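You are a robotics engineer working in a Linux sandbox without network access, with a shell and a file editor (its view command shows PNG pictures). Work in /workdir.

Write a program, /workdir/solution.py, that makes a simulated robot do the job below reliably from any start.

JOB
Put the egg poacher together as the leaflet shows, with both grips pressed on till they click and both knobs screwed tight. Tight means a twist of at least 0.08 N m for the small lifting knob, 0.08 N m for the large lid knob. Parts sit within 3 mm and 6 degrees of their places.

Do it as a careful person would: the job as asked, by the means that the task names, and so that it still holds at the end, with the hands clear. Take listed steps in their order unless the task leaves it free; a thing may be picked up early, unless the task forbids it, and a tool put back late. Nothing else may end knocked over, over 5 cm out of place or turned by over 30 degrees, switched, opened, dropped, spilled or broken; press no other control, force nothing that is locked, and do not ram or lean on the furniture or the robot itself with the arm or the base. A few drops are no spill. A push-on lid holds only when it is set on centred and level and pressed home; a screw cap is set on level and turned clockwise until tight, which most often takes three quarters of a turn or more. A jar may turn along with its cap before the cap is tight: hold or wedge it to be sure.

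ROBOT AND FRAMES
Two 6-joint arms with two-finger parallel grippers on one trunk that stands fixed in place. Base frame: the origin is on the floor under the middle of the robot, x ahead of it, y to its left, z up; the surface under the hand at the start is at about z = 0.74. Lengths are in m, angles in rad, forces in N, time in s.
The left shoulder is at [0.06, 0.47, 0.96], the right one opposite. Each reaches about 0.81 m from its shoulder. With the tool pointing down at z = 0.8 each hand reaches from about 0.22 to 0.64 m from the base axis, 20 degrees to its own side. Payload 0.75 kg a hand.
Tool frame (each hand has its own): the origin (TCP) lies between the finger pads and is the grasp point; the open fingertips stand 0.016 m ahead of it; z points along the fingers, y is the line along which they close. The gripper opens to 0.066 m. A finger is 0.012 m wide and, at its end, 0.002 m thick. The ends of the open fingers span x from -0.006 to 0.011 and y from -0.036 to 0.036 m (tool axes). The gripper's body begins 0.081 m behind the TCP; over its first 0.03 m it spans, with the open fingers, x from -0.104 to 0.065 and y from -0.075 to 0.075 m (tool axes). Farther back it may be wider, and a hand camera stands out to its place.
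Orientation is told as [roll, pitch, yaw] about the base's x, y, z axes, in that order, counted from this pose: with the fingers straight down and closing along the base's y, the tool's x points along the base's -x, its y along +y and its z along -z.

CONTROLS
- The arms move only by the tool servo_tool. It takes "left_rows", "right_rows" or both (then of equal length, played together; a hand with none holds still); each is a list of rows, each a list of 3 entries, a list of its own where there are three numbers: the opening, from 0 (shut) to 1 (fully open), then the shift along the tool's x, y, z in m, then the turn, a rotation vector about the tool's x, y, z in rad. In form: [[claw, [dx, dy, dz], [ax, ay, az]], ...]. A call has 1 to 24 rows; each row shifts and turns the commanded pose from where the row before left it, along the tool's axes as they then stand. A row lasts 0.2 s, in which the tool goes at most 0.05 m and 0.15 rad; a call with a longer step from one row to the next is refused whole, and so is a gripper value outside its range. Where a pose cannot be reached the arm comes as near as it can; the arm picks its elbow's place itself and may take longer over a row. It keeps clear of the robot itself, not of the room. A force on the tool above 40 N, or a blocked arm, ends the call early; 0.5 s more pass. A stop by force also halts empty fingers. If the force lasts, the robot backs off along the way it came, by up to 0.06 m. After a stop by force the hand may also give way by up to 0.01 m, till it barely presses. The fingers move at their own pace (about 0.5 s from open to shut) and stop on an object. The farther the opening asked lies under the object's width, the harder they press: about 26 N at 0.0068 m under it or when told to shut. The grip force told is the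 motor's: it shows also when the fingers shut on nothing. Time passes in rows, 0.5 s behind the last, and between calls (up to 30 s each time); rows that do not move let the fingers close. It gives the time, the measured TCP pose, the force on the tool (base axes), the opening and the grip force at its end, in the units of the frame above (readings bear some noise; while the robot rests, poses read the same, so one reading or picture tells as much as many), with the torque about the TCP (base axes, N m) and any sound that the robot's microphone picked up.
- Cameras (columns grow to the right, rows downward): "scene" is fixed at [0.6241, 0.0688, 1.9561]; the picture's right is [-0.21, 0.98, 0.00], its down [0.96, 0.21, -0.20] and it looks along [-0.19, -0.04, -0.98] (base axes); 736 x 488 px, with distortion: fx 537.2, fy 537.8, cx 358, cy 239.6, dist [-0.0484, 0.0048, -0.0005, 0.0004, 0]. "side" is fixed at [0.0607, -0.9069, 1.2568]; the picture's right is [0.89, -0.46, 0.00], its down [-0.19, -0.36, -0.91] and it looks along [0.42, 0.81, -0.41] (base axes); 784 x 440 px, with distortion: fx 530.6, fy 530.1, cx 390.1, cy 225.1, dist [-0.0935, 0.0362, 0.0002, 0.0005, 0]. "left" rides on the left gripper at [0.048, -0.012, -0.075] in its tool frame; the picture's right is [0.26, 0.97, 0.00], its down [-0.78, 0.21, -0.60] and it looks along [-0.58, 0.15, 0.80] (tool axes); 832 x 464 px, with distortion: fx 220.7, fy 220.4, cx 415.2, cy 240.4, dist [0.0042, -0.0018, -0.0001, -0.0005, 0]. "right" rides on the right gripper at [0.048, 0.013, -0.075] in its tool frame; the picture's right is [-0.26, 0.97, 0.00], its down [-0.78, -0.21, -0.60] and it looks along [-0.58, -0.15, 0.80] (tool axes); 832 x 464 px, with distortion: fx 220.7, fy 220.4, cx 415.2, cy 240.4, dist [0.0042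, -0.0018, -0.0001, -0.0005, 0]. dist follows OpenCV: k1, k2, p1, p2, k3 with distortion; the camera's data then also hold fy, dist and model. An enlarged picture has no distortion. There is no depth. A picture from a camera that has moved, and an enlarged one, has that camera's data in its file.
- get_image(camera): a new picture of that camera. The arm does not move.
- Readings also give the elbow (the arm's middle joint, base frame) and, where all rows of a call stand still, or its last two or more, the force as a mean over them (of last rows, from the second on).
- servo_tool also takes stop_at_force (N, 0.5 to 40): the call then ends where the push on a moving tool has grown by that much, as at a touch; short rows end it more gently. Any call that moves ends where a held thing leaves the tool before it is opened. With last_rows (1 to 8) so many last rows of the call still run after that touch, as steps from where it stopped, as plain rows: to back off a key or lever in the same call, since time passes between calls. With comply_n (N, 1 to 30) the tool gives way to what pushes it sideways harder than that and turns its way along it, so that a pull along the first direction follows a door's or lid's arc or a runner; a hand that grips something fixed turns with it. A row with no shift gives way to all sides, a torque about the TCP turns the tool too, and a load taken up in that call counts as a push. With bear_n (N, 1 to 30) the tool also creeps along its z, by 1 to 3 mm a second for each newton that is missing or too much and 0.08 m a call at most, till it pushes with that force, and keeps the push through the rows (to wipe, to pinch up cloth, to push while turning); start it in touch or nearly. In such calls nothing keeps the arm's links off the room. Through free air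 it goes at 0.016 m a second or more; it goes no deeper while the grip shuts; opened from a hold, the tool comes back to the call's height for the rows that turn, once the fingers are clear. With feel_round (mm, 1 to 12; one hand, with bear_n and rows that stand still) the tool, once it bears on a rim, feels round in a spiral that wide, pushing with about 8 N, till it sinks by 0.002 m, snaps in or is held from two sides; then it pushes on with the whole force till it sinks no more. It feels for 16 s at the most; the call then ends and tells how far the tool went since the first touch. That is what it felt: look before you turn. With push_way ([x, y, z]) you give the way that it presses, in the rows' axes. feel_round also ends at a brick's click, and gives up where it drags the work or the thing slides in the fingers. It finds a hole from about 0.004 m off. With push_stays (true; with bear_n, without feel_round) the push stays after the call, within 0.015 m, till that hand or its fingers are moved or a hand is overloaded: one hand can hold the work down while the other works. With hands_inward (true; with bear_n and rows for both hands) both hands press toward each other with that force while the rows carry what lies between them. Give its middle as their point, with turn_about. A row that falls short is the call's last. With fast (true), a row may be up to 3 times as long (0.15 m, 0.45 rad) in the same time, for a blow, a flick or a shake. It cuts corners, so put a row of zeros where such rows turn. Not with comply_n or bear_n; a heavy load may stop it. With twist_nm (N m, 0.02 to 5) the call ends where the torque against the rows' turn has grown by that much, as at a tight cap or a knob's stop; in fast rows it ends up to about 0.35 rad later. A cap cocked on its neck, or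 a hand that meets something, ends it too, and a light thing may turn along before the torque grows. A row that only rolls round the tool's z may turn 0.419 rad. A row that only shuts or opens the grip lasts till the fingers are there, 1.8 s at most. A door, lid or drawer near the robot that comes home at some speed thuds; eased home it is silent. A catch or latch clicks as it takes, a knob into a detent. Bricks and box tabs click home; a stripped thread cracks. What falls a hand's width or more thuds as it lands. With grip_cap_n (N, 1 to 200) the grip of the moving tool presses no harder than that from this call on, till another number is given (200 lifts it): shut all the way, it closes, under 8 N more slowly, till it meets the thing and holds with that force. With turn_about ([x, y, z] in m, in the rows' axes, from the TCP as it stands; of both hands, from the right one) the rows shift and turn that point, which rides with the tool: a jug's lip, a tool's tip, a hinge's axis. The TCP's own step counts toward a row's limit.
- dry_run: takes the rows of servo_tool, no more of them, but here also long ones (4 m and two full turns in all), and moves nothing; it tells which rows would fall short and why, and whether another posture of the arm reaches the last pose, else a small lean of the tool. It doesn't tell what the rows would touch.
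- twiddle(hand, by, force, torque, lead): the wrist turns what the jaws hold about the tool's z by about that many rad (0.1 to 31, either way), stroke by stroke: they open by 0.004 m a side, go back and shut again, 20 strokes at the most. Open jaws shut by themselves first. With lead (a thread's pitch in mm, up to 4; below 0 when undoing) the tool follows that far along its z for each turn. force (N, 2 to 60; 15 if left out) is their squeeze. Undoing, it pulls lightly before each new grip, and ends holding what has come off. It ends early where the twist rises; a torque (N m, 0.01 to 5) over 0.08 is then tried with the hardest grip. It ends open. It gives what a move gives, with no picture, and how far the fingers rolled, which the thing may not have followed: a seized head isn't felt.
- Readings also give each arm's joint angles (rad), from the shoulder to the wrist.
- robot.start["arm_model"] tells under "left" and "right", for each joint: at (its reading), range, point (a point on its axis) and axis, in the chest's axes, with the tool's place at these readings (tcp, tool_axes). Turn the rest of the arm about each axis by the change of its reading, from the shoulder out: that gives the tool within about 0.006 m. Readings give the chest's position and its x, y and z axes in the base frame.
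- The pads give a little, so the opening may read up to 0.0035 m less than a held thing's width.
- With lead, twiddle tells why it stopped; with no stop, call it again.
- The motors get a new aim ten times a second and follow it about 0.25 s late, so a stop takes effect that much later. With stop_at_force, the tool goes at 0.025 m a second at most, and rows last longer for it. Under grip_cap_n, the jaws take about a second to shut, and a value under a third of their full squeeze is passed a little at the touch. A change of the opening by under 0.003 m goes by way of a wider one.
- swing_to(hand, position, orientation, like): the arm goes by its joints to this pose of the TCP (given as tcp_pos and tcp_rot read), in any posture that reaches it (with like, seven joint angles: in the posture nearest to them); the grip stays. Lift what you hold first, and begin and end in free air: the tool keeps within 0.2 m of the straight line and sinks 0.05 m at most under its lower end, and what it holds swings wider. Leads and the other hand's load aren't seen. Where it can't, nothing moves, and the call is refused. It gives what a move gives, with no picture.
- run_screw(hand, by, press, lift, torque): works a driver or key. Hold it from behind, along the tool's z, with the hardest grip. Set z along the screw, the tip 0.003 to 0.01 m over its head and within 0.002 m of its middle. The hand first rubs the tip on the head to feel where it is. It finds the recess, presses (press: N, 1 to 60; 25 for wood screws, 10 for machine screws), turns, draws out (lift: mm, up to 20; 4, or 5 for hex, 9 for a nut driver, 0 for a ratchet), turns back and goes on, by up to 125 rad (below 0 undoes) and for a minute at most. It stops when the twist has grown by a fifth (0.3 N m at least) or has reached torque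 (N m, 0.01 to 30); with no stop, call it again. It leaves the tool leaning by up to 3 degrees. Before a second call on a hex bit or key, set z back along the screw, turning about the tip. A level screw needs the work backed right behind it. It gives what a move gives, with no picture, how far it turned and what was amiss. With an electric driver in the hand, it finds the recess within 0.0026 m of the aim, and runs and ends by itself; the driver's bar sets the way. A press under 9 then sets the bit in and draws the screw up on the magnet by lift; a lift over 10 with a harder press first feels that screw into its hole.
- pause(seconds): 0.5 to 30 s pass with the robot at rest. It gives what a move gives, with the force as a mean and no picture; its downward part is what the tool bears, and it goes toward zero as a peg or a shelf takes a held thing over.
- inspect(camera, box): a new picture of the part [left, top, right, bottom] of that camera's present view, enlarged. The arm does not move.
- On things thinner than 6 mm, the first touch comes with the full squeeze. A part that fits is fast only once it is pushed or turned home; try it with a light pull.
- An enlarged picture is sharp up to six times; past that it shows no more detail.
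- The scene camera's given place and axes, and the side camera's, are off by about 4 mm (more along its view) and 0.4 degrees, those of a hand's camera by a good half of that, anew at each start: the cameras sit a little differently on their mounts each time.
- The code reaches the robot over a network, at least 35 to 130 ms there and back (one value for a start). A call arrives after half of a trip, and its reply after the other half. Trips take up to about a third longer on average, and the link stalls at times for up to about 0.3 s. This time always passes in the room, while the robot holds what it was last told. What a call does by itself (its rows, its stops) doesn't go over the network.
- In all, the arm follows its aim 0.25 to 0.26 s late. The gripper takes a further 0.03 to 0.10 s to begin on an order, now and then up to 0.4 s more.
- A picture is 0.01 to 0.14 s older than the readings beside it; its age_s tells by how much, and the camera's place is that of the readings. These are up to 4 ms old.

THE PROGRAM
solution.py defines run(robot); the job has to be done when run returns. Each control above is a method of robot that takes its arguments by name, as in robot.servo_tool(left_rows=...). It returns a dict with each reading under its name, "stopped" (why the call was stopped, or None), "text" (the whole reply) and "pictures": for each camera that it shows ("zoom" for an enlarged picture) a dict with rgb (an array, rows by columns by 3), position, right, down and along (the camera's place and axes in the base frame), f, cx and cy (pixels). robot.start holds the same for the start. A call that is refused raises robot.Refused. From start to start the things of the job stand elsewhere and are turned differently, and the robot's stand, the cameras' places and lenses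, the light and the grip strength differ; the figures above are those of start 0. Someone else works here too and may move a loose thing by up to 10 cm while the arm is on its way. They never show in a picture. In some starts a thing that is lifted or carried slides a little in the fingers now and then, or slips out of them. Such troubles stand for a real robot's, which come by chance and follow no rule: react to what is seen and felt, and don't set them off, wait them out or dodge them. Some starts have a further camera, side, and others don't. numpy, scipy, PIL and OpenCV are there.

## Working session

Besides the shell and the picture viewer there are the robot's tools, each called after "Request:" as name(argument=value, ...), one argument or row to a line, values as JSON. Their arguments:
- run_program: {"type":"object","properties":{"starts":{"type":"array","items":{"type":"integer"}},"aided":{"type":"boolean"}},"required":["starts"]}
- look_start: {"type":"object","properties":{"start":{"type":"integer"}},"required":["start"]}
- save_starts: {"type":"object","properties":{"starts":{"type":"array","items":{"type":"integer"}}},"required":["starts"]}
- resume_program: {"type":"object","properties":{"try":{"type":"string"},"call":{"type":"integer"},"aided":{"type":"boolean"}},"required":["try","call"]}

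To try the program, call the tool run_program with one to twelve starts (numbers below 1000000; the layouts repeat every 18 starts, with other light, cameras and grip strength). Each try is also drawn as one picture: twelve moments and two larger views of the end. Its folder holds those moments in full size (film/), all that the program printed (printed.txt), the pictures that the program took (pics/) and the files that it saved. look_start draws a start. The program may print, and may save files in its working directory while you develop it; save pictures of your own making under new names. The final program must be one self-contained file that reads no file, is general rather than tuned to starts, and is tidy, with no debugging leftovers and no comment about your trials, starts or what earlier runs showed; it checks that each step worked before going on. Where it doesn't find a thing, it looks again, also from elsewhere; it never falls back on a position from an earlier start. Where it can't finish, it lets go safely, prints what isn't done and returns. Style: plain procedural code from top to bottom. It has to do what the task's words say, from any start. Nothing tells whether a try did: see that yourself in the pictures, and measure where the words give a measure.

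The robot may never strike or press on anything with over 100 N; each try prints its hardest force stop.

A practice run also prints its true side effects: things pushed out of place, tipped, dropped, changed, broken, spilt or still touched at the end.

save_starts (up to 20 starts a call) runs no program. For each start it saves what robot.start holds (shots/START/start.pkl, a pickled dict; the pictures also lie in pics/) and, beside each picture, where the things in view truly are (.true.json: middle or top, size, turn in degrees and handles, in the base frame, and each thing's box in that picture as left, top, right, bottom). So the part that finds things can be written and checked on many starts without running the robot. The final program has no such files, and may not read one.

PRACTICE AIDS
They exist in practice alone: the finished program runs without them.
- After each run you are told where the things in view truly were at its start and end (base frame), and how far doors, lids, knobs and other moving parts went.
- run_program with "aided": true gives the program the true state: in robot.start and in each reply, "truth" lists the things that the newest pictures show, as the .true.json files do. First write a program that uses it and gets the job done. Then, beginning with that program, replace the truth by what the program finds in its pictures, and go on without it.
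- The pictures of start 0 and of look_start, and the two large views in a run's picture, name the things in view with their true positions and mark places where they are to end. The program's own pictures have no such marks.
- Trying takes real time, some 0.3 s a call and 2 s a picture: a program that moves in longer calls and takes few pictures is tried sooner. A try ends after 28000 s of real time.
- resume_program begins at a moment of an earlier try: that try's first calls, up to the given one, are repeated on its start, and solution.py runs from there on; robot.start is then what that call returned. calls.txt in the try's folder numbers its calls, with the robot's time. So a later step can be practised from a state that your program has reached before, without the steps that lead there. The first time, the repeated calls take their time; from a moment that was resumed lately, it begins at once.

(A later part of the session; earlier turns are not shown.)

```bash
cd /workdir && wc -l src/*.py && cat mk.sh e9.py d.sh
```

```text
  107 src/a_base.py
  177 src/b_shapes.py
   54 src/c_arm.py
  169 src/d_filter.py
  284 src/e_vision.py
  158 src/f_motion.py
  217 src/g_plan.py
  164 src/h_find.py
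  139 src/i_hands.py
  281 src/j_job.py
 1750 total
#!/bin/bash
# mk.sh [experiment.py]: dev build of solution.py
cd /workdir; ( echo 'import os; os.environ["OMP_NUM_THREADS"]=os.environ["OPENBLAS_NUM_THREADS"]="1"'; cat src/*.py $1 devtail.py ) > solution.py; python3 -c "import solution"
STOP_AT=("fit_knob",)
#!/bin/bash
# d.sh RUN : compact debug log
sed -E 's/ +/ /g; s/\[ /[/g; s/ \]/]/g; s/ camera//; s/(cup|grip) ([0-9])/\1\2/g' /workdir/runs/$1*/dbg.txt
```

```bash
cd /workdir && cat src/a_base.py src/b_shapes.py src/c_arm.py
```

```text
"""Puts the egg poacher together: grips, cup plate, lifting knob, six cups, lid, lid knob.

The parts are found by fitting their outlines to pictures. One Kalman filter holds the poses of the parts and
cameras and the errors of both arms, so that every picture from a hand also tells where that hand truly is.
"""
import functools
import itertools

import cv2
import numpy as np
from scipy.linalg import block_diag
from scipy.spatial.transform import Rotation

cv2.setNumThreads(1)

MM = 0.001
DEG = np.pi / 180
UP = np.array([0.0, 0.0, 1.0])
HANDS = ("left", "right")
SIDE = {"left": 1, "right": -1}
OTHER = {"left": "right", "right": "left"}
TABLE_Z = 0.740
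BOARD_Z = 0.752
TIPPED = 28 * DEG


class Mishap(Exception):
    """Something is not as the step expects it."""


# ---------------------------------------------------------------- poses

def turn(vector):
    return cv2.Rodrigues(np.asarray(vector, float))[0]


def turn_z(angle):
    return turn([0, 0, angle])


def turn_vector(matrix):
    return Rotation.from_matrix(matrix).as_rotvec()


def frame(place=(0, 0, 0), axes=np.eye(3)):
    pose = np.eye(4)
    pose[:3, :3], pose[:3, 3] = axes, place
    return pose


def inverse(pose):
    return frame(-pose[:3, :3].T @ pose[:3, 3], pose[:3, :3].T)


def carry(pose, points):
    return np.asarray(points) @ pose[:3, :3].T + pose[:3, 3]


def nudged(pose, change):
    """The pose shifted by change[:3] and turned about its own origin by change[3:]."""
    return frame(pose[:3, 3] + change[:3], turn(change[3:]) @ pose[:3, :3])


def shifted(pose, shift):
    return frame(pose[:3, 3] + shift, pose[:3, :3])


def gap(pose, goal):
    """The change that nudges pose to goal."""
    return np.r_[goal[:3, 3] - pose[:3, 3], turn_vector(goal[:3, :3] @ pose[:3, :3].T)]


def lever(offset):
    """Maps a small change at one point of a body to the same change at a point that lies offset away."""
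    matrix = np.eye(6)
    matrix[:3, 3:] = [[0, offset[2], -offset[1]], [-offset[2], 0, offset[0]], [offset[1], -offset[0], 0]]
    return matrix


def length(vectors):
    return np.linalg.norm(vectors, axis=-1)


def unit(vectors):
    return vectors / np.maximum(length(vectors), 1e-12)[..., None]


def wrapped(angle, period=2 * np.pi):
    return (angle + period / 2) % period - period / 2


def heading(pose):
    return np.arctan2(pose[1, 0] - pose[0, 1], pose[0, 0] + pose[1, 1])


def tilt(pose):
    return np.arccos(np.clip(pose[2, 2], -1, 1))


def level(pose):
    return frame(pose[:3, 3], turn_z(heading(pose)))


def grid(xs, ys, z=0.0):
    return np.array([(x, y, z) for x in xs for y in ys])


# ---------------------------------------------------------------- shapes (given in mm)

def lathe(profile, sharp=(), at=(0, 0), holes=()):
    """A turned surface. The profile (radius, height) runs up the outside; sharp lists corners that show as lines."""
    points = np.array(profile, float) * MM
    steps = np.diff(points, axis=0)
    return {"points": points, "normals": unit(np.c_[steps[:, 1], -steps[:, 0]]), "sharp": sharp,
            "at": np.array([*at, 0.0]) * MM, "holes": holes}


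BLOCK_SIGNS = np.array(list(itertools.product((-1, 1), repeat=3)))
BLOCK_FACES = [np.flatnonzero(BLOCK_SIGNS[:, axis] == sign) for axis in range(3) for sign in (-1, 1)]
BLOCK_EDGES = [(*np.intersect1d(BLOCK_FACES[a], BLOCK_FACES[b]), a, b)
               for a, b in itertools.combinations(range(6), 2) if a // 2 != b // 2]


def block(corners, rounding=0.0, tracked=True):
    """A solid with six faces, swollen by the rounding; its corners come in the order of BLOCK_SIGNS."""
    corners = np.array(corners, float) * MM
    middles = np.array([corners[face].mean(0) for face in BLOCK_FACES])
    normals = unit(np.array([np.cross(corners[f[3]] - corners[f[0]], corners[f[2]] - corners[f[1]])
                             for f in BLOCK_FACES]))
    normals *= np.sign(np.sum(normals * (middles - corners.mean(0)), 1))[:, None]
    return {"corners": corners, "normals": normals, "offsets": np.sum(normals * middles, 1),
            "rounding": rounding * MM, "tracked": tracked}


def box(middle, size, rounding=0.0, tracked=True):
    return block(np.array(middle) + BLOCK_SIGNS * (np.array(size) / 2 - rounding), rounding, tracked)


def shape(lathes=(), blocks=(), tint=None):
    points = [part["at"] + [r, 0, z] for part in lathes for r, z in part["points"]]
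    points += [corner for part in blocks for corner in part["corners"]]
    middle = UP * (np.max(points, 0) + np.min(points, 0)) / 2
    return {"lathes": lathes, "blocks": blocks, "tint": tint, "middle": middle,
            "radius": length(np.array(points) - middle).max() + 3 * MM}


FINGER_BLADE = [(-18.3, 4.6, -31.4), (-1.55, 0, 15.5), (-18.3, 19.8, -31.4), (-1.55, 1.9, 15.5),
                (18.4, 4.6, -31.4), (8.35, 0, 15.5), (18.4, 19.8, -31.4), (8.35, 1.9, 15.5)]


def fingers(width):
    """The shape of a hand's fingers in its tool frame."""
    half, blocks = width / MM / 2, [box((0, 0, -80), (40, 160, 20), tracked=False)]
    for side in (-1, 1):
        blocks += [block((np.array(FINGER_BLADE) + [0, half, 0]) * [1, side, 1]),
                   box((15, side * (half + 15), -44), (20, 21, 20), tracked=False),
                   box((-3, side * (half + 16), -52), (46, 22, 38), tracked=False)]
    return shape(blocks=blocks)


@functools.lru_cache
def hand_solids(width):
    """The blocks that make up a whole hand, stacked; the tracked ones are the fingers' blades."""
    body = [((52, 0, -80), (20, 44, 22)), ((-55, 0, -112), (100, 48, 56)), ((0, 0, -155), (70, 110, 150))]
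    blocks = fingers(width)["blocks"] + [box(middle, size, tracked=False) for middle, size in body]
    return {key: np.array([part[key] for part in blocks]) for key in blocks[0]}


HOLE_RADIUS = 30.4
HOLE_ANGLES = np.radians(range(30, 360, 60))
HOLES = [(76 * np.cos(angle), 76 * np.sin(angle)) for angle in HOLE_ANGLES]
SHAPES = {
    "board": shape(blocks=[box((0, 0, 6), (350, 900, 12), 2.5)], tint="light"),
    "pan": shape([lathe([(0, 0), (106.5, 0), (112.6, 6), (112.6, 43), (119.8, 45), (119.8, 62), (124, 63.7), (124, 64),
                         (118.8, 64), (117.8, 48.5), (109.6, 48.5), (109.6, 7), (105, 3), (0, 3)], sharp=(7, 8, 10))],
                 [part for side in (-1, 1) for part in (box((side * 139.3, 0, 50.2), (46, 53.9, 3.4), 0.6),
                                                        box((side * 149.7, 0, 57), (5.4, 39.8, 13), 0.8))]),
    "plate": shape([lathe([(0, 0), (115.3, 0), (115.3, 2.9), (9.8, 2.9), (9.8, 14.2), (8.8, 15.2), (2.9, 15.2),
                           (2.9, 24), (2, 25), (0, 25)], sharp=(2,), holes=HOLES)]
                   + [lathe([(HOLE_RADIUS + 0.1, 2.9), (HOLE_RADIUS, 2.9), (HOLE_RADIUS, 0), (HOLE_RADIUS + 0.1, 0)],
                            sharp=(1,), at=at) for at in HOLES]),
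    "lid": shape([lathe([(113, 0), (116, 0), (116, 8), (123.9, 9.2), (123.9, 9.6), (115.7, 11.6), (115.7, 21.1),
                         (112.7, 21.3), (113, 0), (116, 0)], sharp=(4, 6, 7)),
                  lathe([(0, 48.2), (10.8, 48.2), (10.8, 59.8), (9.8, 60.8), (2.9, 60.8), (2.9, 68.8), (2, 69.8),
                         (0, 69.8)])]),
    "cup": shape([lathe([(0, 0), (16.7, 0), (23.3, 6), (28, 17), (29, 27.3), (34.9, 27.3), (34.9, 29.1), (27.4, 29.1),
                         (25.5, 17), (21, 7), (16, 2), (0, 2)], sharp=(6, 7))],
                 [box((31, 0, 37.9), (3.7, 15.8, 20), 1)], "yellow"),
    "grip": shape(blocks=[box((0, 0, 11), (26, 70, 22), 4.2)], tint="red"),
    "small knob": shape([lathe([(0, 0), (9, 0), (9, 4.6), (13, 10.2), (13, 23), (10, 26), (0, 26)], sharp=(5,))],
                        tint="red"),
    "large knob": shape([lathe([(0, 0), (10.5, 0), (10.5, 5), (20, 10.4), (20, 24.8), (17, 28), (0, 28)], sharp=(5,))],
                        tint="grey"),
}


def spread(start, end, spacing):
    count = int(np.clip(length(end - start) / spacing, 1, 40))
    return start + (np.arange(count)[:, None] + 0.5) / count * (end - start)


def lathe_lines(part, eye, spacing):
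    """Yields points, directions and outward normals of the lines that show from the eye, and which are outline."""
    points, normals, eye = part["points"], part["normals"], eye - part["at"]
    for index in range(1, len(points) - 1):
        (radius, height), before, after = points[index], normals[index - 1], normals[index]
        if before[0] * after[1] - before[1] * after[0] <= 0:
            continue
        angles = np.linspace(0, 2 * np.pi, int(np.clip(2 * np.pi * radius / spacing, 6, 240)), endpoint=False)
        out = np.c_[np.cos(angles), np.sin(angles), 0 * angles]
        faces = [n[0] * (out @ eye - radius) + n[1] * (eye[2] - height) > 0 for n in (before, after)]
        outline = faces[0] != faces[1]
        shown = faces[0] | faces[1] if index in part["sharp"] else outline
        out, mean = out[shown], unit(before + after)
        yield (part["at"] + radius * out + height * UP, out[:, [1, 0, 2]] * [-1, 1, 0], mean[0] * out + mean[1] * UP,
               outline[shown])
    for start, end, normal in zip(points, points[1:], normals):
        if normal[0] < 0.1 or length(end - start) < 3 * MM:
            continue
        cosine = (start[0] + normal[1] * (start[1] - eye[2]) / normal[0]) / max(length(eye[:2]), 1e-9)
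        for sign in (-1, 1) if abs(cosine) < 0.95 else ():
            angle = np.arctan2(eye[1], eye[0]) + sign * np.arccos(cosine)
            out = np.array([np.cos(angle), np.sin(angle), 0])
            low, high = start[0] * out + start[1] * UP, end[0] * out + end[1] * UP
            yield part["at"] + spread(low, high, spacing), unit(high - low), normal[0] * out + normal[1] * UP, True


def block_lines(part, eye, spacing, alone):
    faces = part["normals"] @ eye > part["offsets"] + part["rounding"]
    for first, second, a, b in BLOCK_EDGES if part["tracked"] else ():
        if faces[a] != faces[b]:
            start, end = part["corners"][first], part["corners"][second]
            out = unit(np.cross(end - start, start - eye))
            out *= np.sign(out @ (part["normals"][a] + part["normals"][b]))
            yield spread(start, end, spacing) + part["rounding"] * out, unit(end - start), out, alone


def shape_lines(form, eye, spacing):
    pieces = [piece for part in form["lathes"] for piece in lathe_lines(part, eye, spacing)]
    pieces += [piece for part in form["blocks"] for piece in block_lines(part, eye, spacing / 2, not form["lathes"])]
    points, ways, outs = (np.concatenate([np.broadcast_to(p[k], p[0].shape) for p in pieces]) for k in range(3))
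    return points, ways, outs, np.concatenate([np.broadcast_to(p[3], len(p[0])) for p in pieces])


def lathe_hides(part, eye, rays):
    eye = eye - part["at"]
    (r0, z0), (r1, z1) = part["points"][:-1].T, part["points"][1:].T
    flat = z0 == z1
    slope = (r1 - r0) / np.where(flat, 1, z1 - z0)
    base, rise = r0 + slope * (eye[2] - z0), slope * rays[:, 2:]
    a = np.sum(rays[:, :2] ** 2, 1)[:, None] - rise ** 2
    b = (rays[:, :2] @ eye[:2])[:, None] - base * rise
    with np.errstate(invalid="ignore", divide="ignore"):
        root = np.sqrt(b * b - a * (eye[:2] @ eye[:2] - base ** 2))
        part_way = np.stack([(-b - root) / a, (-b + root) / a])
        heights = eye[2] + part_way * rays[:, 2:]
        walls = (part_way > 0) & (part_way < 1) & ((heights - z0) * (heights - z1) < 0)
        part_way = (z0[flat] - eye[2]) / rays[:, 2:]
        spots = eye[:2] + part_way[..., None] * rays[:, None, :2]
        floors = (part_way > 0) & (part_way < 1) & ((length(spots) - r0[flat]) * (length(spots) - r1[flat]) < 0)
        for hole in part["holes"]:
            floors &= length(spots - np.array(hole) * MM) > HOLE_RADIUS * MM
    return walls.any((0, 2)) | floors.any(1)


def block_hides(part, eye, rays, margin):
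    room = part["offsets"] + 0.6 * part["rounding"] + margin - part["normals"] @ eye
    pace = rays @ part["normals"].T
    part_way = room / np.where(pace == 0, 1e-12, pace)
    return np.where(pace < 0, part_way, 0).max(1).clip(0) < np.where(pace >= 0, part_way, 1).min(1).clip(max=1)


def shape_hides(form, eye, points, margin=0.0):
    """Which points the shape hides from the eye; all in the shape's frame."""
    rays = points - eye
    nearest = np.clip(rays @ (form["middle"] - eye) / np.sum(rays ** 2, 1), 0, 1)
    hidden = length(eye + nearest[:, None] * rays - form["middle"]) < form["radius"]
    if hidden.any():
        rays = rays[hidden]
        hidden[hidden] = np.any([lathe_hides(part, eye, rays) for part in form["lathes"]]
                                + [block_hides(part, eye, rays, margin) for part in form["blocks"]], axis=0)
    return hidden


# ---------------------------------------------------------------- the arms' geometry

FULL_OPENING = 0.066
TOOL_DOWN = np.diag([-1.0, 1.0, -1.0])
SHOULDER = {hand: np.array([0.06, 0.47 * SIDE[hand], 0.96]) for hand in HANDS}
UPPER_ARM = np.array([0.0596, 0.0, 0.3])
FOREARM = 0.3
WRIST_TO_TCP = 0.1997
JOINT_AXES = np.eye(3)[[2, 1, 1, 2, 1, 2]]
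JOINT_LINKS = np.array([0 * UP, UPPER_ARM, FOREARM * UP, 0 * UP, 0 * UP, WRIST_TO_TCP * UP])
JOINT_LOW = np.array([-3.054, -1.815, 0.035, -3.054, -1.833, -3.054])
JOINT_HIGH = np.array([3.054, 1.222, 3.107, 3.054, 2.199, 3.054])


def read_pose(reading, hand):
    axes = Rotation.from_euler("xyz", reading[hand + "_tcp_rot"]).as_matrix() @ TOOL_DOWN
    return frame(reading[hand + "_tcp_pos"], axes)


def read_joints(reading, hand):
    return solve_arm(hand, read_pose(reading, hand))


def arm_chain(hand, joints):
    """A point on each joint's axis, the axes, and the tool's pose."""
    place, axes, points, ways = SHOULDER[hand], np.eye(3), [], []
    for angle, axis, link in zip(joints, JOINT_AXES, JOINT_LINKS):
        points.append(place)
        ways.append(axes @ axis)
        axes = axes @ turn(angle * axis)
        place = place + axes @ link
    return np.array(points), np.array(ways), frame(place, axes)


def arm_jacobian(hand, joints):
    points, ways, tool = arm_chain(hand, joints)
    return np.c_[np.cross(ways, tool[:3, 3] - points), ways].T


def wrist_offset(hand, pose):
    return pose[:3, 3] - WRIST_TO_TCP * pose[:3, 2] - SHOULDER[hand]


def solve_arm(hand, pose):
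    """The joint angles for a tool pose, with the elbow up; the arm is stretched toward what it cannot reach."""
    wrist, upper = wrist_offset(hand, pose), length(UPPER_ARM)
    bend = np.arccos(np.clip((wrist @ wrist - upper ** 2 - FOREARM ** 2) / (2 * upper * FOREARM), -1, 1))
    slant = np.arctan2(length(wrist[:2]), wrist[2]) - np.arctan2(FOREARM * np.sin(bend), upper + FOREARM * np.cos(bend))
    waist, crank = np.arctan2(wrist[1], wrist[0]), np.arctan2(UPPER_ARM[0], UPPER_ARM[2])
    rest = (turn_z(waist) @ turn([0, slant + bend, 0])).T @ pose[:3, :3]
    return np.array([waist, slant - crank, bend + crank, np.arctan2(rest[1, 2], rest[0, 2]),
                     np.arccos(np.clip(rest[2, 2], -1, 1)), np.arctan2(rest[2, 1], -rest[2, 0])])
```

```bash
cd /workdir && cat src/d_filter.py src/e_vision.py
```

```text
# ---------------------------------------------------------------- what is believed about the world

CUPS = [f"cup {n}" for n in range(1, 7)]
GRIPS = ["grip 1", "grip 2"]
THINGS = ["board", "pan", "plate", "lid"] + GRIPS + CUPS + ["small knob", "large knob"]
KIND = {name: name.rstrip(" 123456") for name in THINGS}

# An arm's errors, six numbers each: its joints' offsets, their sag, and a rest at the tool that changes as it moves.
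OFFSET_SPREAD = np.array([1.0, 1.5, 2.0, 2.5, 2.5, 3.0]) * DEG
SAG_SPREAD = np.array([0.01, 0.25, 0.25, 0.2, 0.2, 0.1]) * DEG
REST_SPREAD = np.repeat([0.4 * MM, 0.12 * DEG], 3)

SIZES = {name: 6 for name in THINGS + ["scene", "left camera", "right camera", "left base", "right base"]}
SIZES.update(left=18, right=18)
SLOT = {name: slice(end - size, end) for (name, size), end in zip(SIZES.items(), np.cumsum(list(SIZES.values())))}
COUNT = sum(SIZES.values())

# How far a thing may stray unseen: standing loose, when it is gripped or let go, and sliding in the fingers.
LOOSE = np.array([2 * MM, 2 * MM, 0.2 * MM, 0.1 * DEG, 0.1 * DEG, 2 * DEG])
HANDLED = np.repeat([1.2 * MM, 2.5 * DEG], 3)
SLIDING = np.array([3 * MM, 0.3 * MM, 3 * MM, 1 * DEG, 6 * DEG, 1 * DEG])

belief = {}


def start_belief(start):
    belief.update(value={}, holder={}, cov=np.zeros((COUNT, COUNT)), reading=start,
                  joints={hand: read_joints(start, hand) for hand in HANDS})
    believe("scene", camera_pose(start["pictures"]["scene"]), [5 * MM, 5 * MM, 10 * MM] + [0.5 * DEG] * 3)
    for hand in HANDS:
        mount = inverse(read_pose(start, hand)) @ camera_pose(start["pictures"][hand])
        believe(hand + " camera", mount, [2.5 * MM] * 3 + [0.25 * DEG] * 3, hand)
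        believe(hand + " base", frame(SHOULDER[hand]), [4 * MM] * 3 + [0.25 * DEG] * 3)
        believe(hand, np.zeros(18), np.r_[OFFSET_SPREAD, SAG_SPREAD, REST_SPREAD])
        # The joints' errors turn the tool by degrees but shift it by millimetres only.
        filter_update(locate(hand)[1][:3], np.zeros(3), np.full(3, 7 * MM))


def believe(name, value, spread, holder=None):
    """Starts afresh on one entry. The pose of a thing with a holder counts in that hand's or part's frame."""
    belief["value"][name], belief["holder"][name] = value, holder
    belief["cov"][SLOT[name]] = 0
    belief["cov"][:, SLOT[name]] = 0
    doubt(name, spread)


def doubt(name, spread):
    belief["cov"][SLOT[name], SLOT[name]] += np.diag(np.square(spread))


def snapshot():
    return {key: belief[key].copy() for key in ("value", "holder", "cov")}


def recall(saved):
    belief.update({key: entry.copy() for key, entry in saved.items()})


def known(names=THINGS):
    return [name for name in names if name in belief["value"]]


def take_reading(reading):
    """Takes new joint readings; the farther an arm has gone, the less is known of the rest of its error."""
    belief["reading"] = reading
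    for hand in HANDS:
        joints = read_joints(reading, hand)
        keep = 0.93 * np.exp(-length(joints - belief["joints"][hand]))
        rest = slice(SLOT[hand].stop - 6, SLOT[hand].stop)
        belief["joints"][hand] = joints
        belief["value"][hand] = belief["value"][hand] * np.repeat([1, 1, keep], 6)
        belief["cov"][rest] *= keep
        belief["cov"][:, rest] *= keep
        belief["cov"][rest, rest] += np.diag(REST_SPREAD ** 2) * (1 - keep ** 2)


def joint_loads(hand, joints):
    """How hard the arm's weight turns each joint, as a share of the most that it can."""
    points, ways, tool = arm_chain(hand, joints)
    masses = [(1, 0.8, (points[1] + 2 * points[2]) / 3), (2, 0.75, (points[2] + points[3]) / 2),
              (5, 0.6, carry(tool, [-0.015, 0, -0.1]))]
    torques = [sum(mass * np.cross(at - point, -UP) @ way for last, mass, at in masses if last >= joint)
               for joint, (point, way) in enumerate(zip(points, ways))]
    return np.array(torques) / [1, 0.85, 0.35, 0.06, 0.06, 0.009]


def joint_errors(hand, joints):
    errors = belief["value"][hand]
    return errors[:6] + errors[6:12] * joint_loads(hand, joints)


def base_error(hand):
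    return belief["value"][hand + " base"] @ frame(-SHOULDER[hand])


def locate_tool(hand):
    joints = belief["joints"][hand]
    bent = joints + joint_errors(hand, joints)
    pose = nudged(base_error(hand) @ arm_chain(hand, bent)[2], belief["value"][hand][12:])
    slope, jacobian = np.zeros((6, COUNT)), arm_jacobian(hand, bent)
    slope[:, SLOT[hand]] = np.c_[jacobian, jacobian * joint_loads(hand, joints), np.eye(6)]
    slope[:, SLOT[hand + " base"]] = lever(pose[:3, 3] - SHOULDER[hand])
    return pose, slope


def joints_for(hand, pose):
    """What the joints read when the tool truly is at this pose."""
    bent = solve_arm(hand, inverse(base_error(hand)) @ nudged(pose, -belief["value"][hand][12:]))
    return bent - joint_errors(hand, bent)


def locate(name):
    """The pose of a hand, camera or thing in the world, and how it changes with the filter's numbers."""
    if name in HANDS:
        return locate_tool(name)
    pose, slope, axes = belief["value"][name], np.zeros((6, COUNT)), np.eye(3)
    if belief["holder"][name]:
        holder, slope = locate(belief["holder"][name])
        pose, axes = holder @ pose, holder[:3, :3]
        slope = lever(pose[:3, 3] - holder[:3, 3]) @ slope
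    slope[:, SLOT[name]] = np.kron(np.eye(2), axes)
    return pose, slope


def pose_of(name):
    return locate(name)[0]


def place_of(name):
    return pose_of(name)[:3, 3]


def hand_over(name, holder, spread):
    """From now on the part rides with this hand or part, or with none."""
    pose, slope = locate(name)
    if holder:
        base, base_slope = locate(holder)
        slope = np.kron(np.eye(2), base[:3, :3].T) @ (slope - lever(pose[:3, 3] - base[:3, 3]) @ base_slope)
        pose = inverse(base) @ pose
    mapping = np.eye(COUNT)
    mapping[SLOT[name]] = slope
    belief["cov"] = mapping @ belief["cov"] @ mapping.T
    belief["value"][name], belief["holder"][name] = pose, holder
    doubt(name, spread)


def changed(values, change):
    return {name: value + change[SLOT[name]] if name in HANDS else nudged(value, change[SLOT[name]])
            for name, value in values.items()}


def filter_gain(slope, weight):
    """The gain for measurements of slope @ state whose inverse covariance is weight."""
    spread = belief["cov"] @ slope.T
    return np.linalg.solve((np.eye(len(slope)) + weight @ slope @ spread).T, spread.T).T


def filter_narrow(gain, slope, weight):
    cov = belief["cov"] - gain @ weight @ slope @ belief["cov"]
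    belief["cov"] = (cov + cov.T) / 2


def filter_update(slope, misses, spread):
    weight = np.diag(1 / np.square(spread))
    gain = filter_gain(slope, weight)
    belief["value"] = changed(belief["value"], gain @ weight @ misses)
    filter_narrow(gain, slope, weight)


# ---------------------------------------------------------------- fitting outlines to pictures

WAYS = 8
POOR_FIT = 0.5
NUDGED = np.array([4 * MM, 4 * MM, 2 * MM, 2 * DEG, 2 * DEG, 4 * DEG])
RANDOM = np.random.default_rng(0)


def camera_pose(picture):
    axes = Rotation.from_matrix(np.c_[picture["right"], picture["down"], picture["along"]]).as_matrix()
    return frame(picture["position"], axes)


def make_shot(camera, picture):
    image = cv2.GaussianBlur(np.float32(picture["rgb"]), (0, 0), 0.8)
    red, green, blue = np.moveaxis(image + 4, 2, 0)
    tints = {"yellow": np.clip((np.log(green / blue) - 1.5 * np.abs(np.log(red / green)) - 0.14) / 0.2, 0, 1),
             "red": np.clip((0.66 - green / red) / 0.12, 0, 1) * np.clip((blue / green - 0.62) / 0.12, 0, 1),
             "grey": np.clip((blue / red - 0.62) / 0.24, 0, 0.5), "light": 3 * np.log(red)}
    return {"camera": camera if camera == "scene" else camera + " camera", "image": image, "tints": tints,
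            "focal": np.array([picture["f"], picture.get("fy", picture["f"])]),
            "centre": np.array([picture["cx"], picture["cy"]]), "dist": np.array(picture.get("dist", np.zeros(5))),
            "size": np.array(image.shape[1::-1])}


def project(shot, points):
    """Pixels of points in the camera's frame."""
    x, y = np.clip(points[..., :2] / np.maximum(points[..., 2:], 1e-4), -2.5, 2.5).T
    k1, k2, p1, p2, k3 = shot["dist"]
    r2 = np.minimum(x * x + y * y, 1.2 * np.sum((shot["size"] / 2 / shot["focal"]) ** 2))
    scale = 1 + r2 * (k1 + r2 * (k2 + r2 * k3))
    bent = [x * scale + 2 * p1 * x * y + p2 * (r2 + 2 * x * x), y * scale + 2 * p2 * x * y + p1 * (r2 + 2 * y * y)]
    return np.array(bent).T * shot["focal"] + shot["centre"]


def inside(shot, pixels, border=4):
    return np.all((pixels >= border) & (pixels < shot["size"] - border), -1)


def sample(image, pixels):
    pixels = np.float32(pixels)
    return cv2.remap(image, pixels[..., 0], pixels[..., 1], cv2.INTER_LINEAR, borderMode=cv2.BORDER_REPLICATE)


def scenery():
    """Pose, its slope and shape of all that can show in a picture."""
    forms = {name: SHAPES[KIND[name]] for name in known()}
    forms.update({hand: fingers(belief["reading"][hand + "_grip_width"]) for hand in HANDS})
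    return {name: (*locate(name), form) for name, form in forms.items()}


def arm_balls(hand, joints, tool):
    """Middles and radii of balls that enclose an arm and its hand, all but the fingers."""
    points = arm_chain(hand, joints)[0]
    links = np.r_[np.linspace(points[1], points[2], 7), np.linspace(points[2], points[3], 7)]
    body = [(0, y, -0.075) for y in (-0.06, -0.03, 0, 0.03, 0.06)] + [(0.045, 0, -0.075)]
    body += [(x, 0, -0.11) for x in (-0.085, -0.045, 0)] + [(0, 0, -0.15)]
    return np.r_[links, carry(tool, body)], np.repeat([0.055, 0.034, 0.045], [14, 9, 1])


def hidden_by_arms(shot, scene, eye, points):
    hidden = np.zeros(len(points), bool)
    rays = points - eye
    for hand in HANDS:
        middles, radii = arm_balls(hand, belief["joints"][hand], scene[hand][0])
        if shot["camera"] == hand + " camera":
            middles, radii = middles[:14], radii[:14]
        nearest = np.clip(rays @ (middles - eye).T / np.sum(rays ** 2, 1)[:, None], 0, 1)
        hidden |= np.any(length(eye + nearest[..., None] * rays[:, None] - middles) < radii, 1)
    return hidden


def visible_lines(shot, names):
    """For each name, the points of its lines that should show in the picture, in its own frame."""
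    scene, camera = scenery(), pose_of(shot["camera"])
    eye, lines = camera[:3, 3], {}
    for name in names:
        pose, _, form = scene[name]
        own_eye = carry(inverse(pose), eye)
        middle = carry(inverse(camera) @ pose, form["middle"])
        spacing = 6 * max(middle[2], 0.07) / shot["focal"][0]
        points, ways, outs, outline = shape_lines(form, own_eye, spacing)
        seen = carry(inverse(camera) @ pose, points)
        keep = np.flatnonzero((seen[:, 2] > 0.02) & inside(shot, project(shot, seen)))
        keep = keep[~shape_hides(form, own_eye, points[keep] + 0.4 * MM * outs[keep])]
        for other, (other_pose, _, other_form) in scene.items():
            if other not in (name, "board") and len(keep):
                spots = carry(inverse(other_pose) @ pose, points[keep] + 1.5 * MM * unit(own_eye - points[keep]))
                keep = keep[~shape_hides(other_form, carry(inverse(other_pose), eye), spots,
                                         1.2 * MM if other in HANDS else -1.5 * MM)]
        keep = keep[~hidden_by_arms(shot, scene, eye, carry(pose, points[keep]))]
        if len(keep) >= 6:
            lines[name] = {"points": points[keep], "ways": ways[keep], "outs": outs[keep], "outline": outline[keep],
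                           "tint": form["tint"], "share": len(keep) / len(points)}
    return lines


def draw_lines(shot, lines):
    """Adds to the lines their pixels and normals as now believed, and how the pixels move with the thing."""
    camera, camera_slope = locate(shot["camera"])
    for name, line in lines.items():
        pose, slope = locate(name)
        view = inverse(camera) @ pose
        seen = carry(view, line["points"])
        pixels = project(shot, seen)
        flow = np.stack([(project(shot, seen + 1e-5 * axis) - pixels) / 1e-5 for axis in camera[:3, :3]], 2)
        along, out = (np.einsum("nij,nj->ni", flow, line[key] @ pose[:3, :3].T) for key in ("ways", "outs"))
        normals = unit(along[:, ::-1] * [1, -1])
        normals *= np.where(np.sum(normals * out, 1) < 0, -1, 1)[:, None]
        arms = line["points"] @ pose[:3, :3].T
        flow = np.dstack([flow, np.cross(arms[:, None], flow)])
        line.update(pixels=pixels, normals=normals, flow=flow, across=np.einsum("ni,nij->nj", normals, flow),
                    slope=slope - lever(pose[:3, 3] - camera[:3, 3]) @ camera_slope,
                    noise=np.hypot(0.45, 0.15 * MM * shot["focal"][0] / np.maximum(seen[:, 2], 0.02)))


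def edge_maps(shot):
    """For each of WAYS directions, how clearly each pixel lies on an edge that faces that way (0 to 255)."""
    if "edges" not in shot:
        image = shot["image"]
        soft = cv2.GaussianBlur(image, (0, 0), 2.5)
        light = soft.mean(2, keepdims=True) + 20
        dx, dy = (cv2.Sobel(image - 0.7 * soft, -1, *order, scale=1 / 8) / light for order in ((1, 0), (0, 1)))
        xx, xy, yy = np.sum(dx * dx, 2), np.sum(dx * dy, 2), np.sum(dy * dy, 2)
        total = xx + yy + 1e-9
        strength = 255 * total / (total + 0.04 ** 2)
        shot["edges"] = [np.uint8(strength * np.clip((float(np.cos(a)) * (xx - yy) + float(np.sin(a)) * 2 * xy)
                                                     / total * 2.2 - 1.1, 0, 1))
                         for a in np.arange(WAYS) * 2 * np.pi / WAYS]
    return shot["edges"]


def near_edge_maps(shot, reach):
    size = 2 * int(reach) + 1
    return np.array([cv2.blur(cv2.dilate(edges, np.ones((size, size), np.uint8)), (size, size))
                     for edges in edge_maps(shot)])


def line_scores(shot, maps, pixels, normals, tint, outline, reach):
    """How well each point of each trial placing (trials by points by 2) lies on an edge of the right kind."""
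    def index(spots):
        spots = np.clip(np.rint(spots), 0, shot["size"] - 1).astype(np.int32)
        return spots[..., 1], spots[..., 0]

    ways = np.rint(np.arctan2(normals[..., 1], normals[..., 0]) * WAYS / np.pi).astype(int) % WAYS
    scores = maps[(ways, *index(pixels))] / np.float32(255)
    if tint:
        step = (reach + 1) * normals
        fall = shot["tints"][tint][index(pixels - step)] - shot["tints"][tint][index(pixels + step)]
        scores = scores + fall.clip(-1, 1) * outline
    return scores * inside(shot, pixels, 1)


def edge_profiles(shot, line, reach):
    """Looks across each point of a line, in half pixels; gives where the edges lie, how strong and how clear."""
    steps = np.arange(-reach - 1.5, reach + 1.6, 0.5)
    spots = line["pixels"][:, None] + steps[:, None] * line["normals"][:, None]
    along = line["normals"][:, None, ::-1] * [1.5, -1.5]
    before, middle, after = (sample(shot["image"], spots + k * along) for k in (-1, 0, 1))
    colours = (before + middle + after) / 3
    light = colours.mean((1, 2))[:, None] + 20
    change = length(colours[:, 2:] - colours[:, :-2]) / light
    sideways = length(after - before)[:, 2:-2] / 3 / light
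    low, peak, high = change[:, :-2], change[:, 1:-1], change[:, 2:]
    clear = peak ** 2 / (peak ** 2 + 0.04 ** 2) * (peak >= low) * (peak > high) * (sideways < 0.6 * peak)
    return steps[2:-2] + 0.25 * np.clip((high - low) / np.maximum(2 * peak - low - high, 1e-9), -1, 1), peak, clear


def doubtful_modes(lines):
    """The changes of the belief, each of one standard deviation, that move the lines most, and by how many pixels."""
    values, vectors = np.linalg.eigh(belief["cov"])
    root = vectors * np.sqrt(values.clip(0))
    shapes, sizes, modes = np.linalg.svd(np.concatenate([line["across"] @ line["slope"] @ root
                                                         for line in lines.values()]), full_matrices=False)
    sizes = sizes * np.percentile(np.abs(shapes), 97, axis=0)
    chosen = np.argsort(-sizes)[:np.clip(np.sum(sizes > 0.7), 1, 14)]
    return root @ modes[chosen].T, sizes[chosen]


def search_widely(shot, lines, modes, sizes):
    """Tries many mixtures of the modes, from coarse to fine, and returns the one that fits the picture best."""
    picks = {name: RANDOM.permutation(len(line["pixels"]))[:max(360 // len(lines), 40)] for name, line in lines.items()}
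    flows = {name: np.float32(line["flow"][picks[name]] @ (line["slope"] @ modes)) for name, line in lines.items()}
    trials = np.r_[np.zeros((1, len(sizes))), 1.2 * RANDOM.standard_normal((1500, len(sizes)))]
    reach = np.clip(sizes.max() / 2, 2, 16)
    for _ in range(int(np.log(reach) / np.log(1.6)) + 2):
        maps = near_edge_maps(shot, reach)
        scores = np.hstack([line_scores(shot, maps, np.float32(line["pixels"][picks[name]])
                                        + np.moveaxis(flows[name] @ np.float32(trials.T), 2, 0),
                                        np.float32(line["normals"][picks[name]]), line["tint"],
                                        line["outline"][picks[name]], reach) for name, line in lines.items()])
        best = trials[np.argsort(0.004 * np.sum(trials ** 2, 1) - scores.mean(1))[:40]]
        steps = np.minimum(reach / sizes / np.sqrt(len(sizes)) * 1.5, 0.6)
        trials = np.r_[best, np.repeat(best, 14, 0) + steps * RANDOM.standard_normal((560, len(sizes)))]
        reach = max(reach / 1.6, 1)
    return best[0]


def search_nearby(shot, lines, modes, sizes, mixture):
    """Lets many mixtures near the one that is drawn slide onto their nearest edges, and returns the best."""
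    across = np.concatenate([line["across"] @ line["slope"] @ modes for line in lines.values()])
    noise = np.concatenate([line["noise"] for line in lines.values()])
    places, _, clear = (np.concatenate(part) for part in zip(*(edge_profiles(shot, line, 18) for line in lines.values())))
    below = np.maximum.accumulate(np.where(clear > 0.3, places, -99), 1)
    above = np.minimum.accumulate(np.where(clear > 0.3, places, 99)[:, ::-1], 1)[:, ::-1]
    nearest, clear = np.where(places - below < above - places, below, above), cv2.dilate(clear, np.ones((1, 7)))
    trials = mixture + RANDOM.standard_normal((120, len(sizes))) * np.minimum(6 / sizes, 1.2) * RANDOM.random((120, 1))
    trials[0] = mixture
    for reach in (5, 4, 3, 2, 1.5, 1):
        moved = trials @ across.T - across @ mixture
        index = np.arange(len(across)), np.clip(np.rint(2 * moved).astype(int) + places.shape[1] // 2, 0,
                                                places.shape[1] - 1)
        misses = nearest[index] - moved
        weights = 1 / (1 + (misses / np.maximum(reach, 2 * noise)) ** 2) ** 2
        normal = (weights[:, None] * across.T) @ across + 4 * np.eye(len(sizes))
        trials = trials + np.linalg.solve(normal, ((weights * misses) @ across - 4 * trials)[..., None])[..., 0]
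    return trials[np.argmax(np.sum(weights * clear[index], 1) - 0.5 * np.sum(trials ** 2, 1))]


def line_equations(shot, line, reach):
    """The normal equations for a small change of the thing's pose that lays its lines on the picture's edges."""
    places, peak, clear = edge_profiles(shot, line, reach)
    pick = np.arange(len(places)), np.argmax(clear * peak ** 0.3 * np.exp(-0.7 * (places / reach) ** 2), 1)
    misses, clear, noise = places[pick], clear[pick], line["noise"]
    weights = clear * inside(shot, line["pixels"]) / (1 + (misses / np.maximum(2 * noise, reach / 2.5)) ** 2) ** 2
    line["on edge"] = (clear > 0.3) & (np.abs(misses) < 2.5 * noise)
    weights = weights / noise ** 2 / (2 + weights.sum() / 40)
    return line["across"].T @ (weights[:, None] * line["across"]), line["across"].T @ (weights * misses)


def fit_lines(shot, names):
    """Fits the named things to a picture and updates the belief with those that fit.

    Returns for each thing in view the share of its lines that lie on edges.
    """
    prior = belief["value"]
    lines = visible_lines(shot, names)
    if not lines:
        return {}
    draw_lines(shot, lines)
    modes, sizes = doubtful_modes(lines)
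    mixture = search_widely(shot, lines, modes, sizes) if sizes.max() > 3 else 0 * sizes
    belief["value"] = changed(prior, modes @ mixture)
    draw_lines(shot, lines)
    change = modes @ search_nearby(shot, lines, modes, sizes, mixture)
    belief["value"] = changed(prior, change)
    lines = shot["lines"] = visible_lines(shot, names)
    for count, reach in enumerate((3, 2.5, 2.5, 2.5)):
        draw_lines(shot, lines)
        equations = {name: line_equations(shot, line, reach) for name, line in lines.items()}
        fits = {name: line["on edge"].mean() for name, line in lines.items()}
        used = [name for name in lines if count == 0 or fits[name] >= POOR_FIT]
        if not used:
            belief["value"] = prior
            return fits
        slope = np.concatenate([lines[name]["slope"] for name in used])
        weight = block_diag(*[equations[name][0] for name in used])
        gain = filter_gain(slope, weight)
        change = gain @ (np.concatenate([equations[name][1] for name in used]) + weight @ slope @ change)
        belief["value"] = changed(prior, change)
    filter_narrow(gain, slope, weight)
    return fits


def observe(shot, names):
    """Like fit_lines, but a thing that fits clearly better a little way off is taken to have shifted."""
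    before = snapshot()
    fits = fit_lines(shot, names)
    lines, after, shifts = shot.get("lines", {}), snapshot(), {}
    for name in [name for name in known(fits) if name in THINGS and fits[name] < 0.8 and len(lines[name]["points"]) > 30]:
        doubt(name, NUDGED)
        if fit_lines(shot, [name]).get(name, 0) > max(fits[name] + 0.1, 0.65):
            shifts[name] = belief["value"][name]
        recall(after)
    if not shifts:
        shot["lines"] = lines
        return fits
    recall(before)
    for name, pose in shifts.items():
        belief["value"][name] = pose
        doubt(name, NUDGED / 2)
    return fit_lines(shot, names)
```

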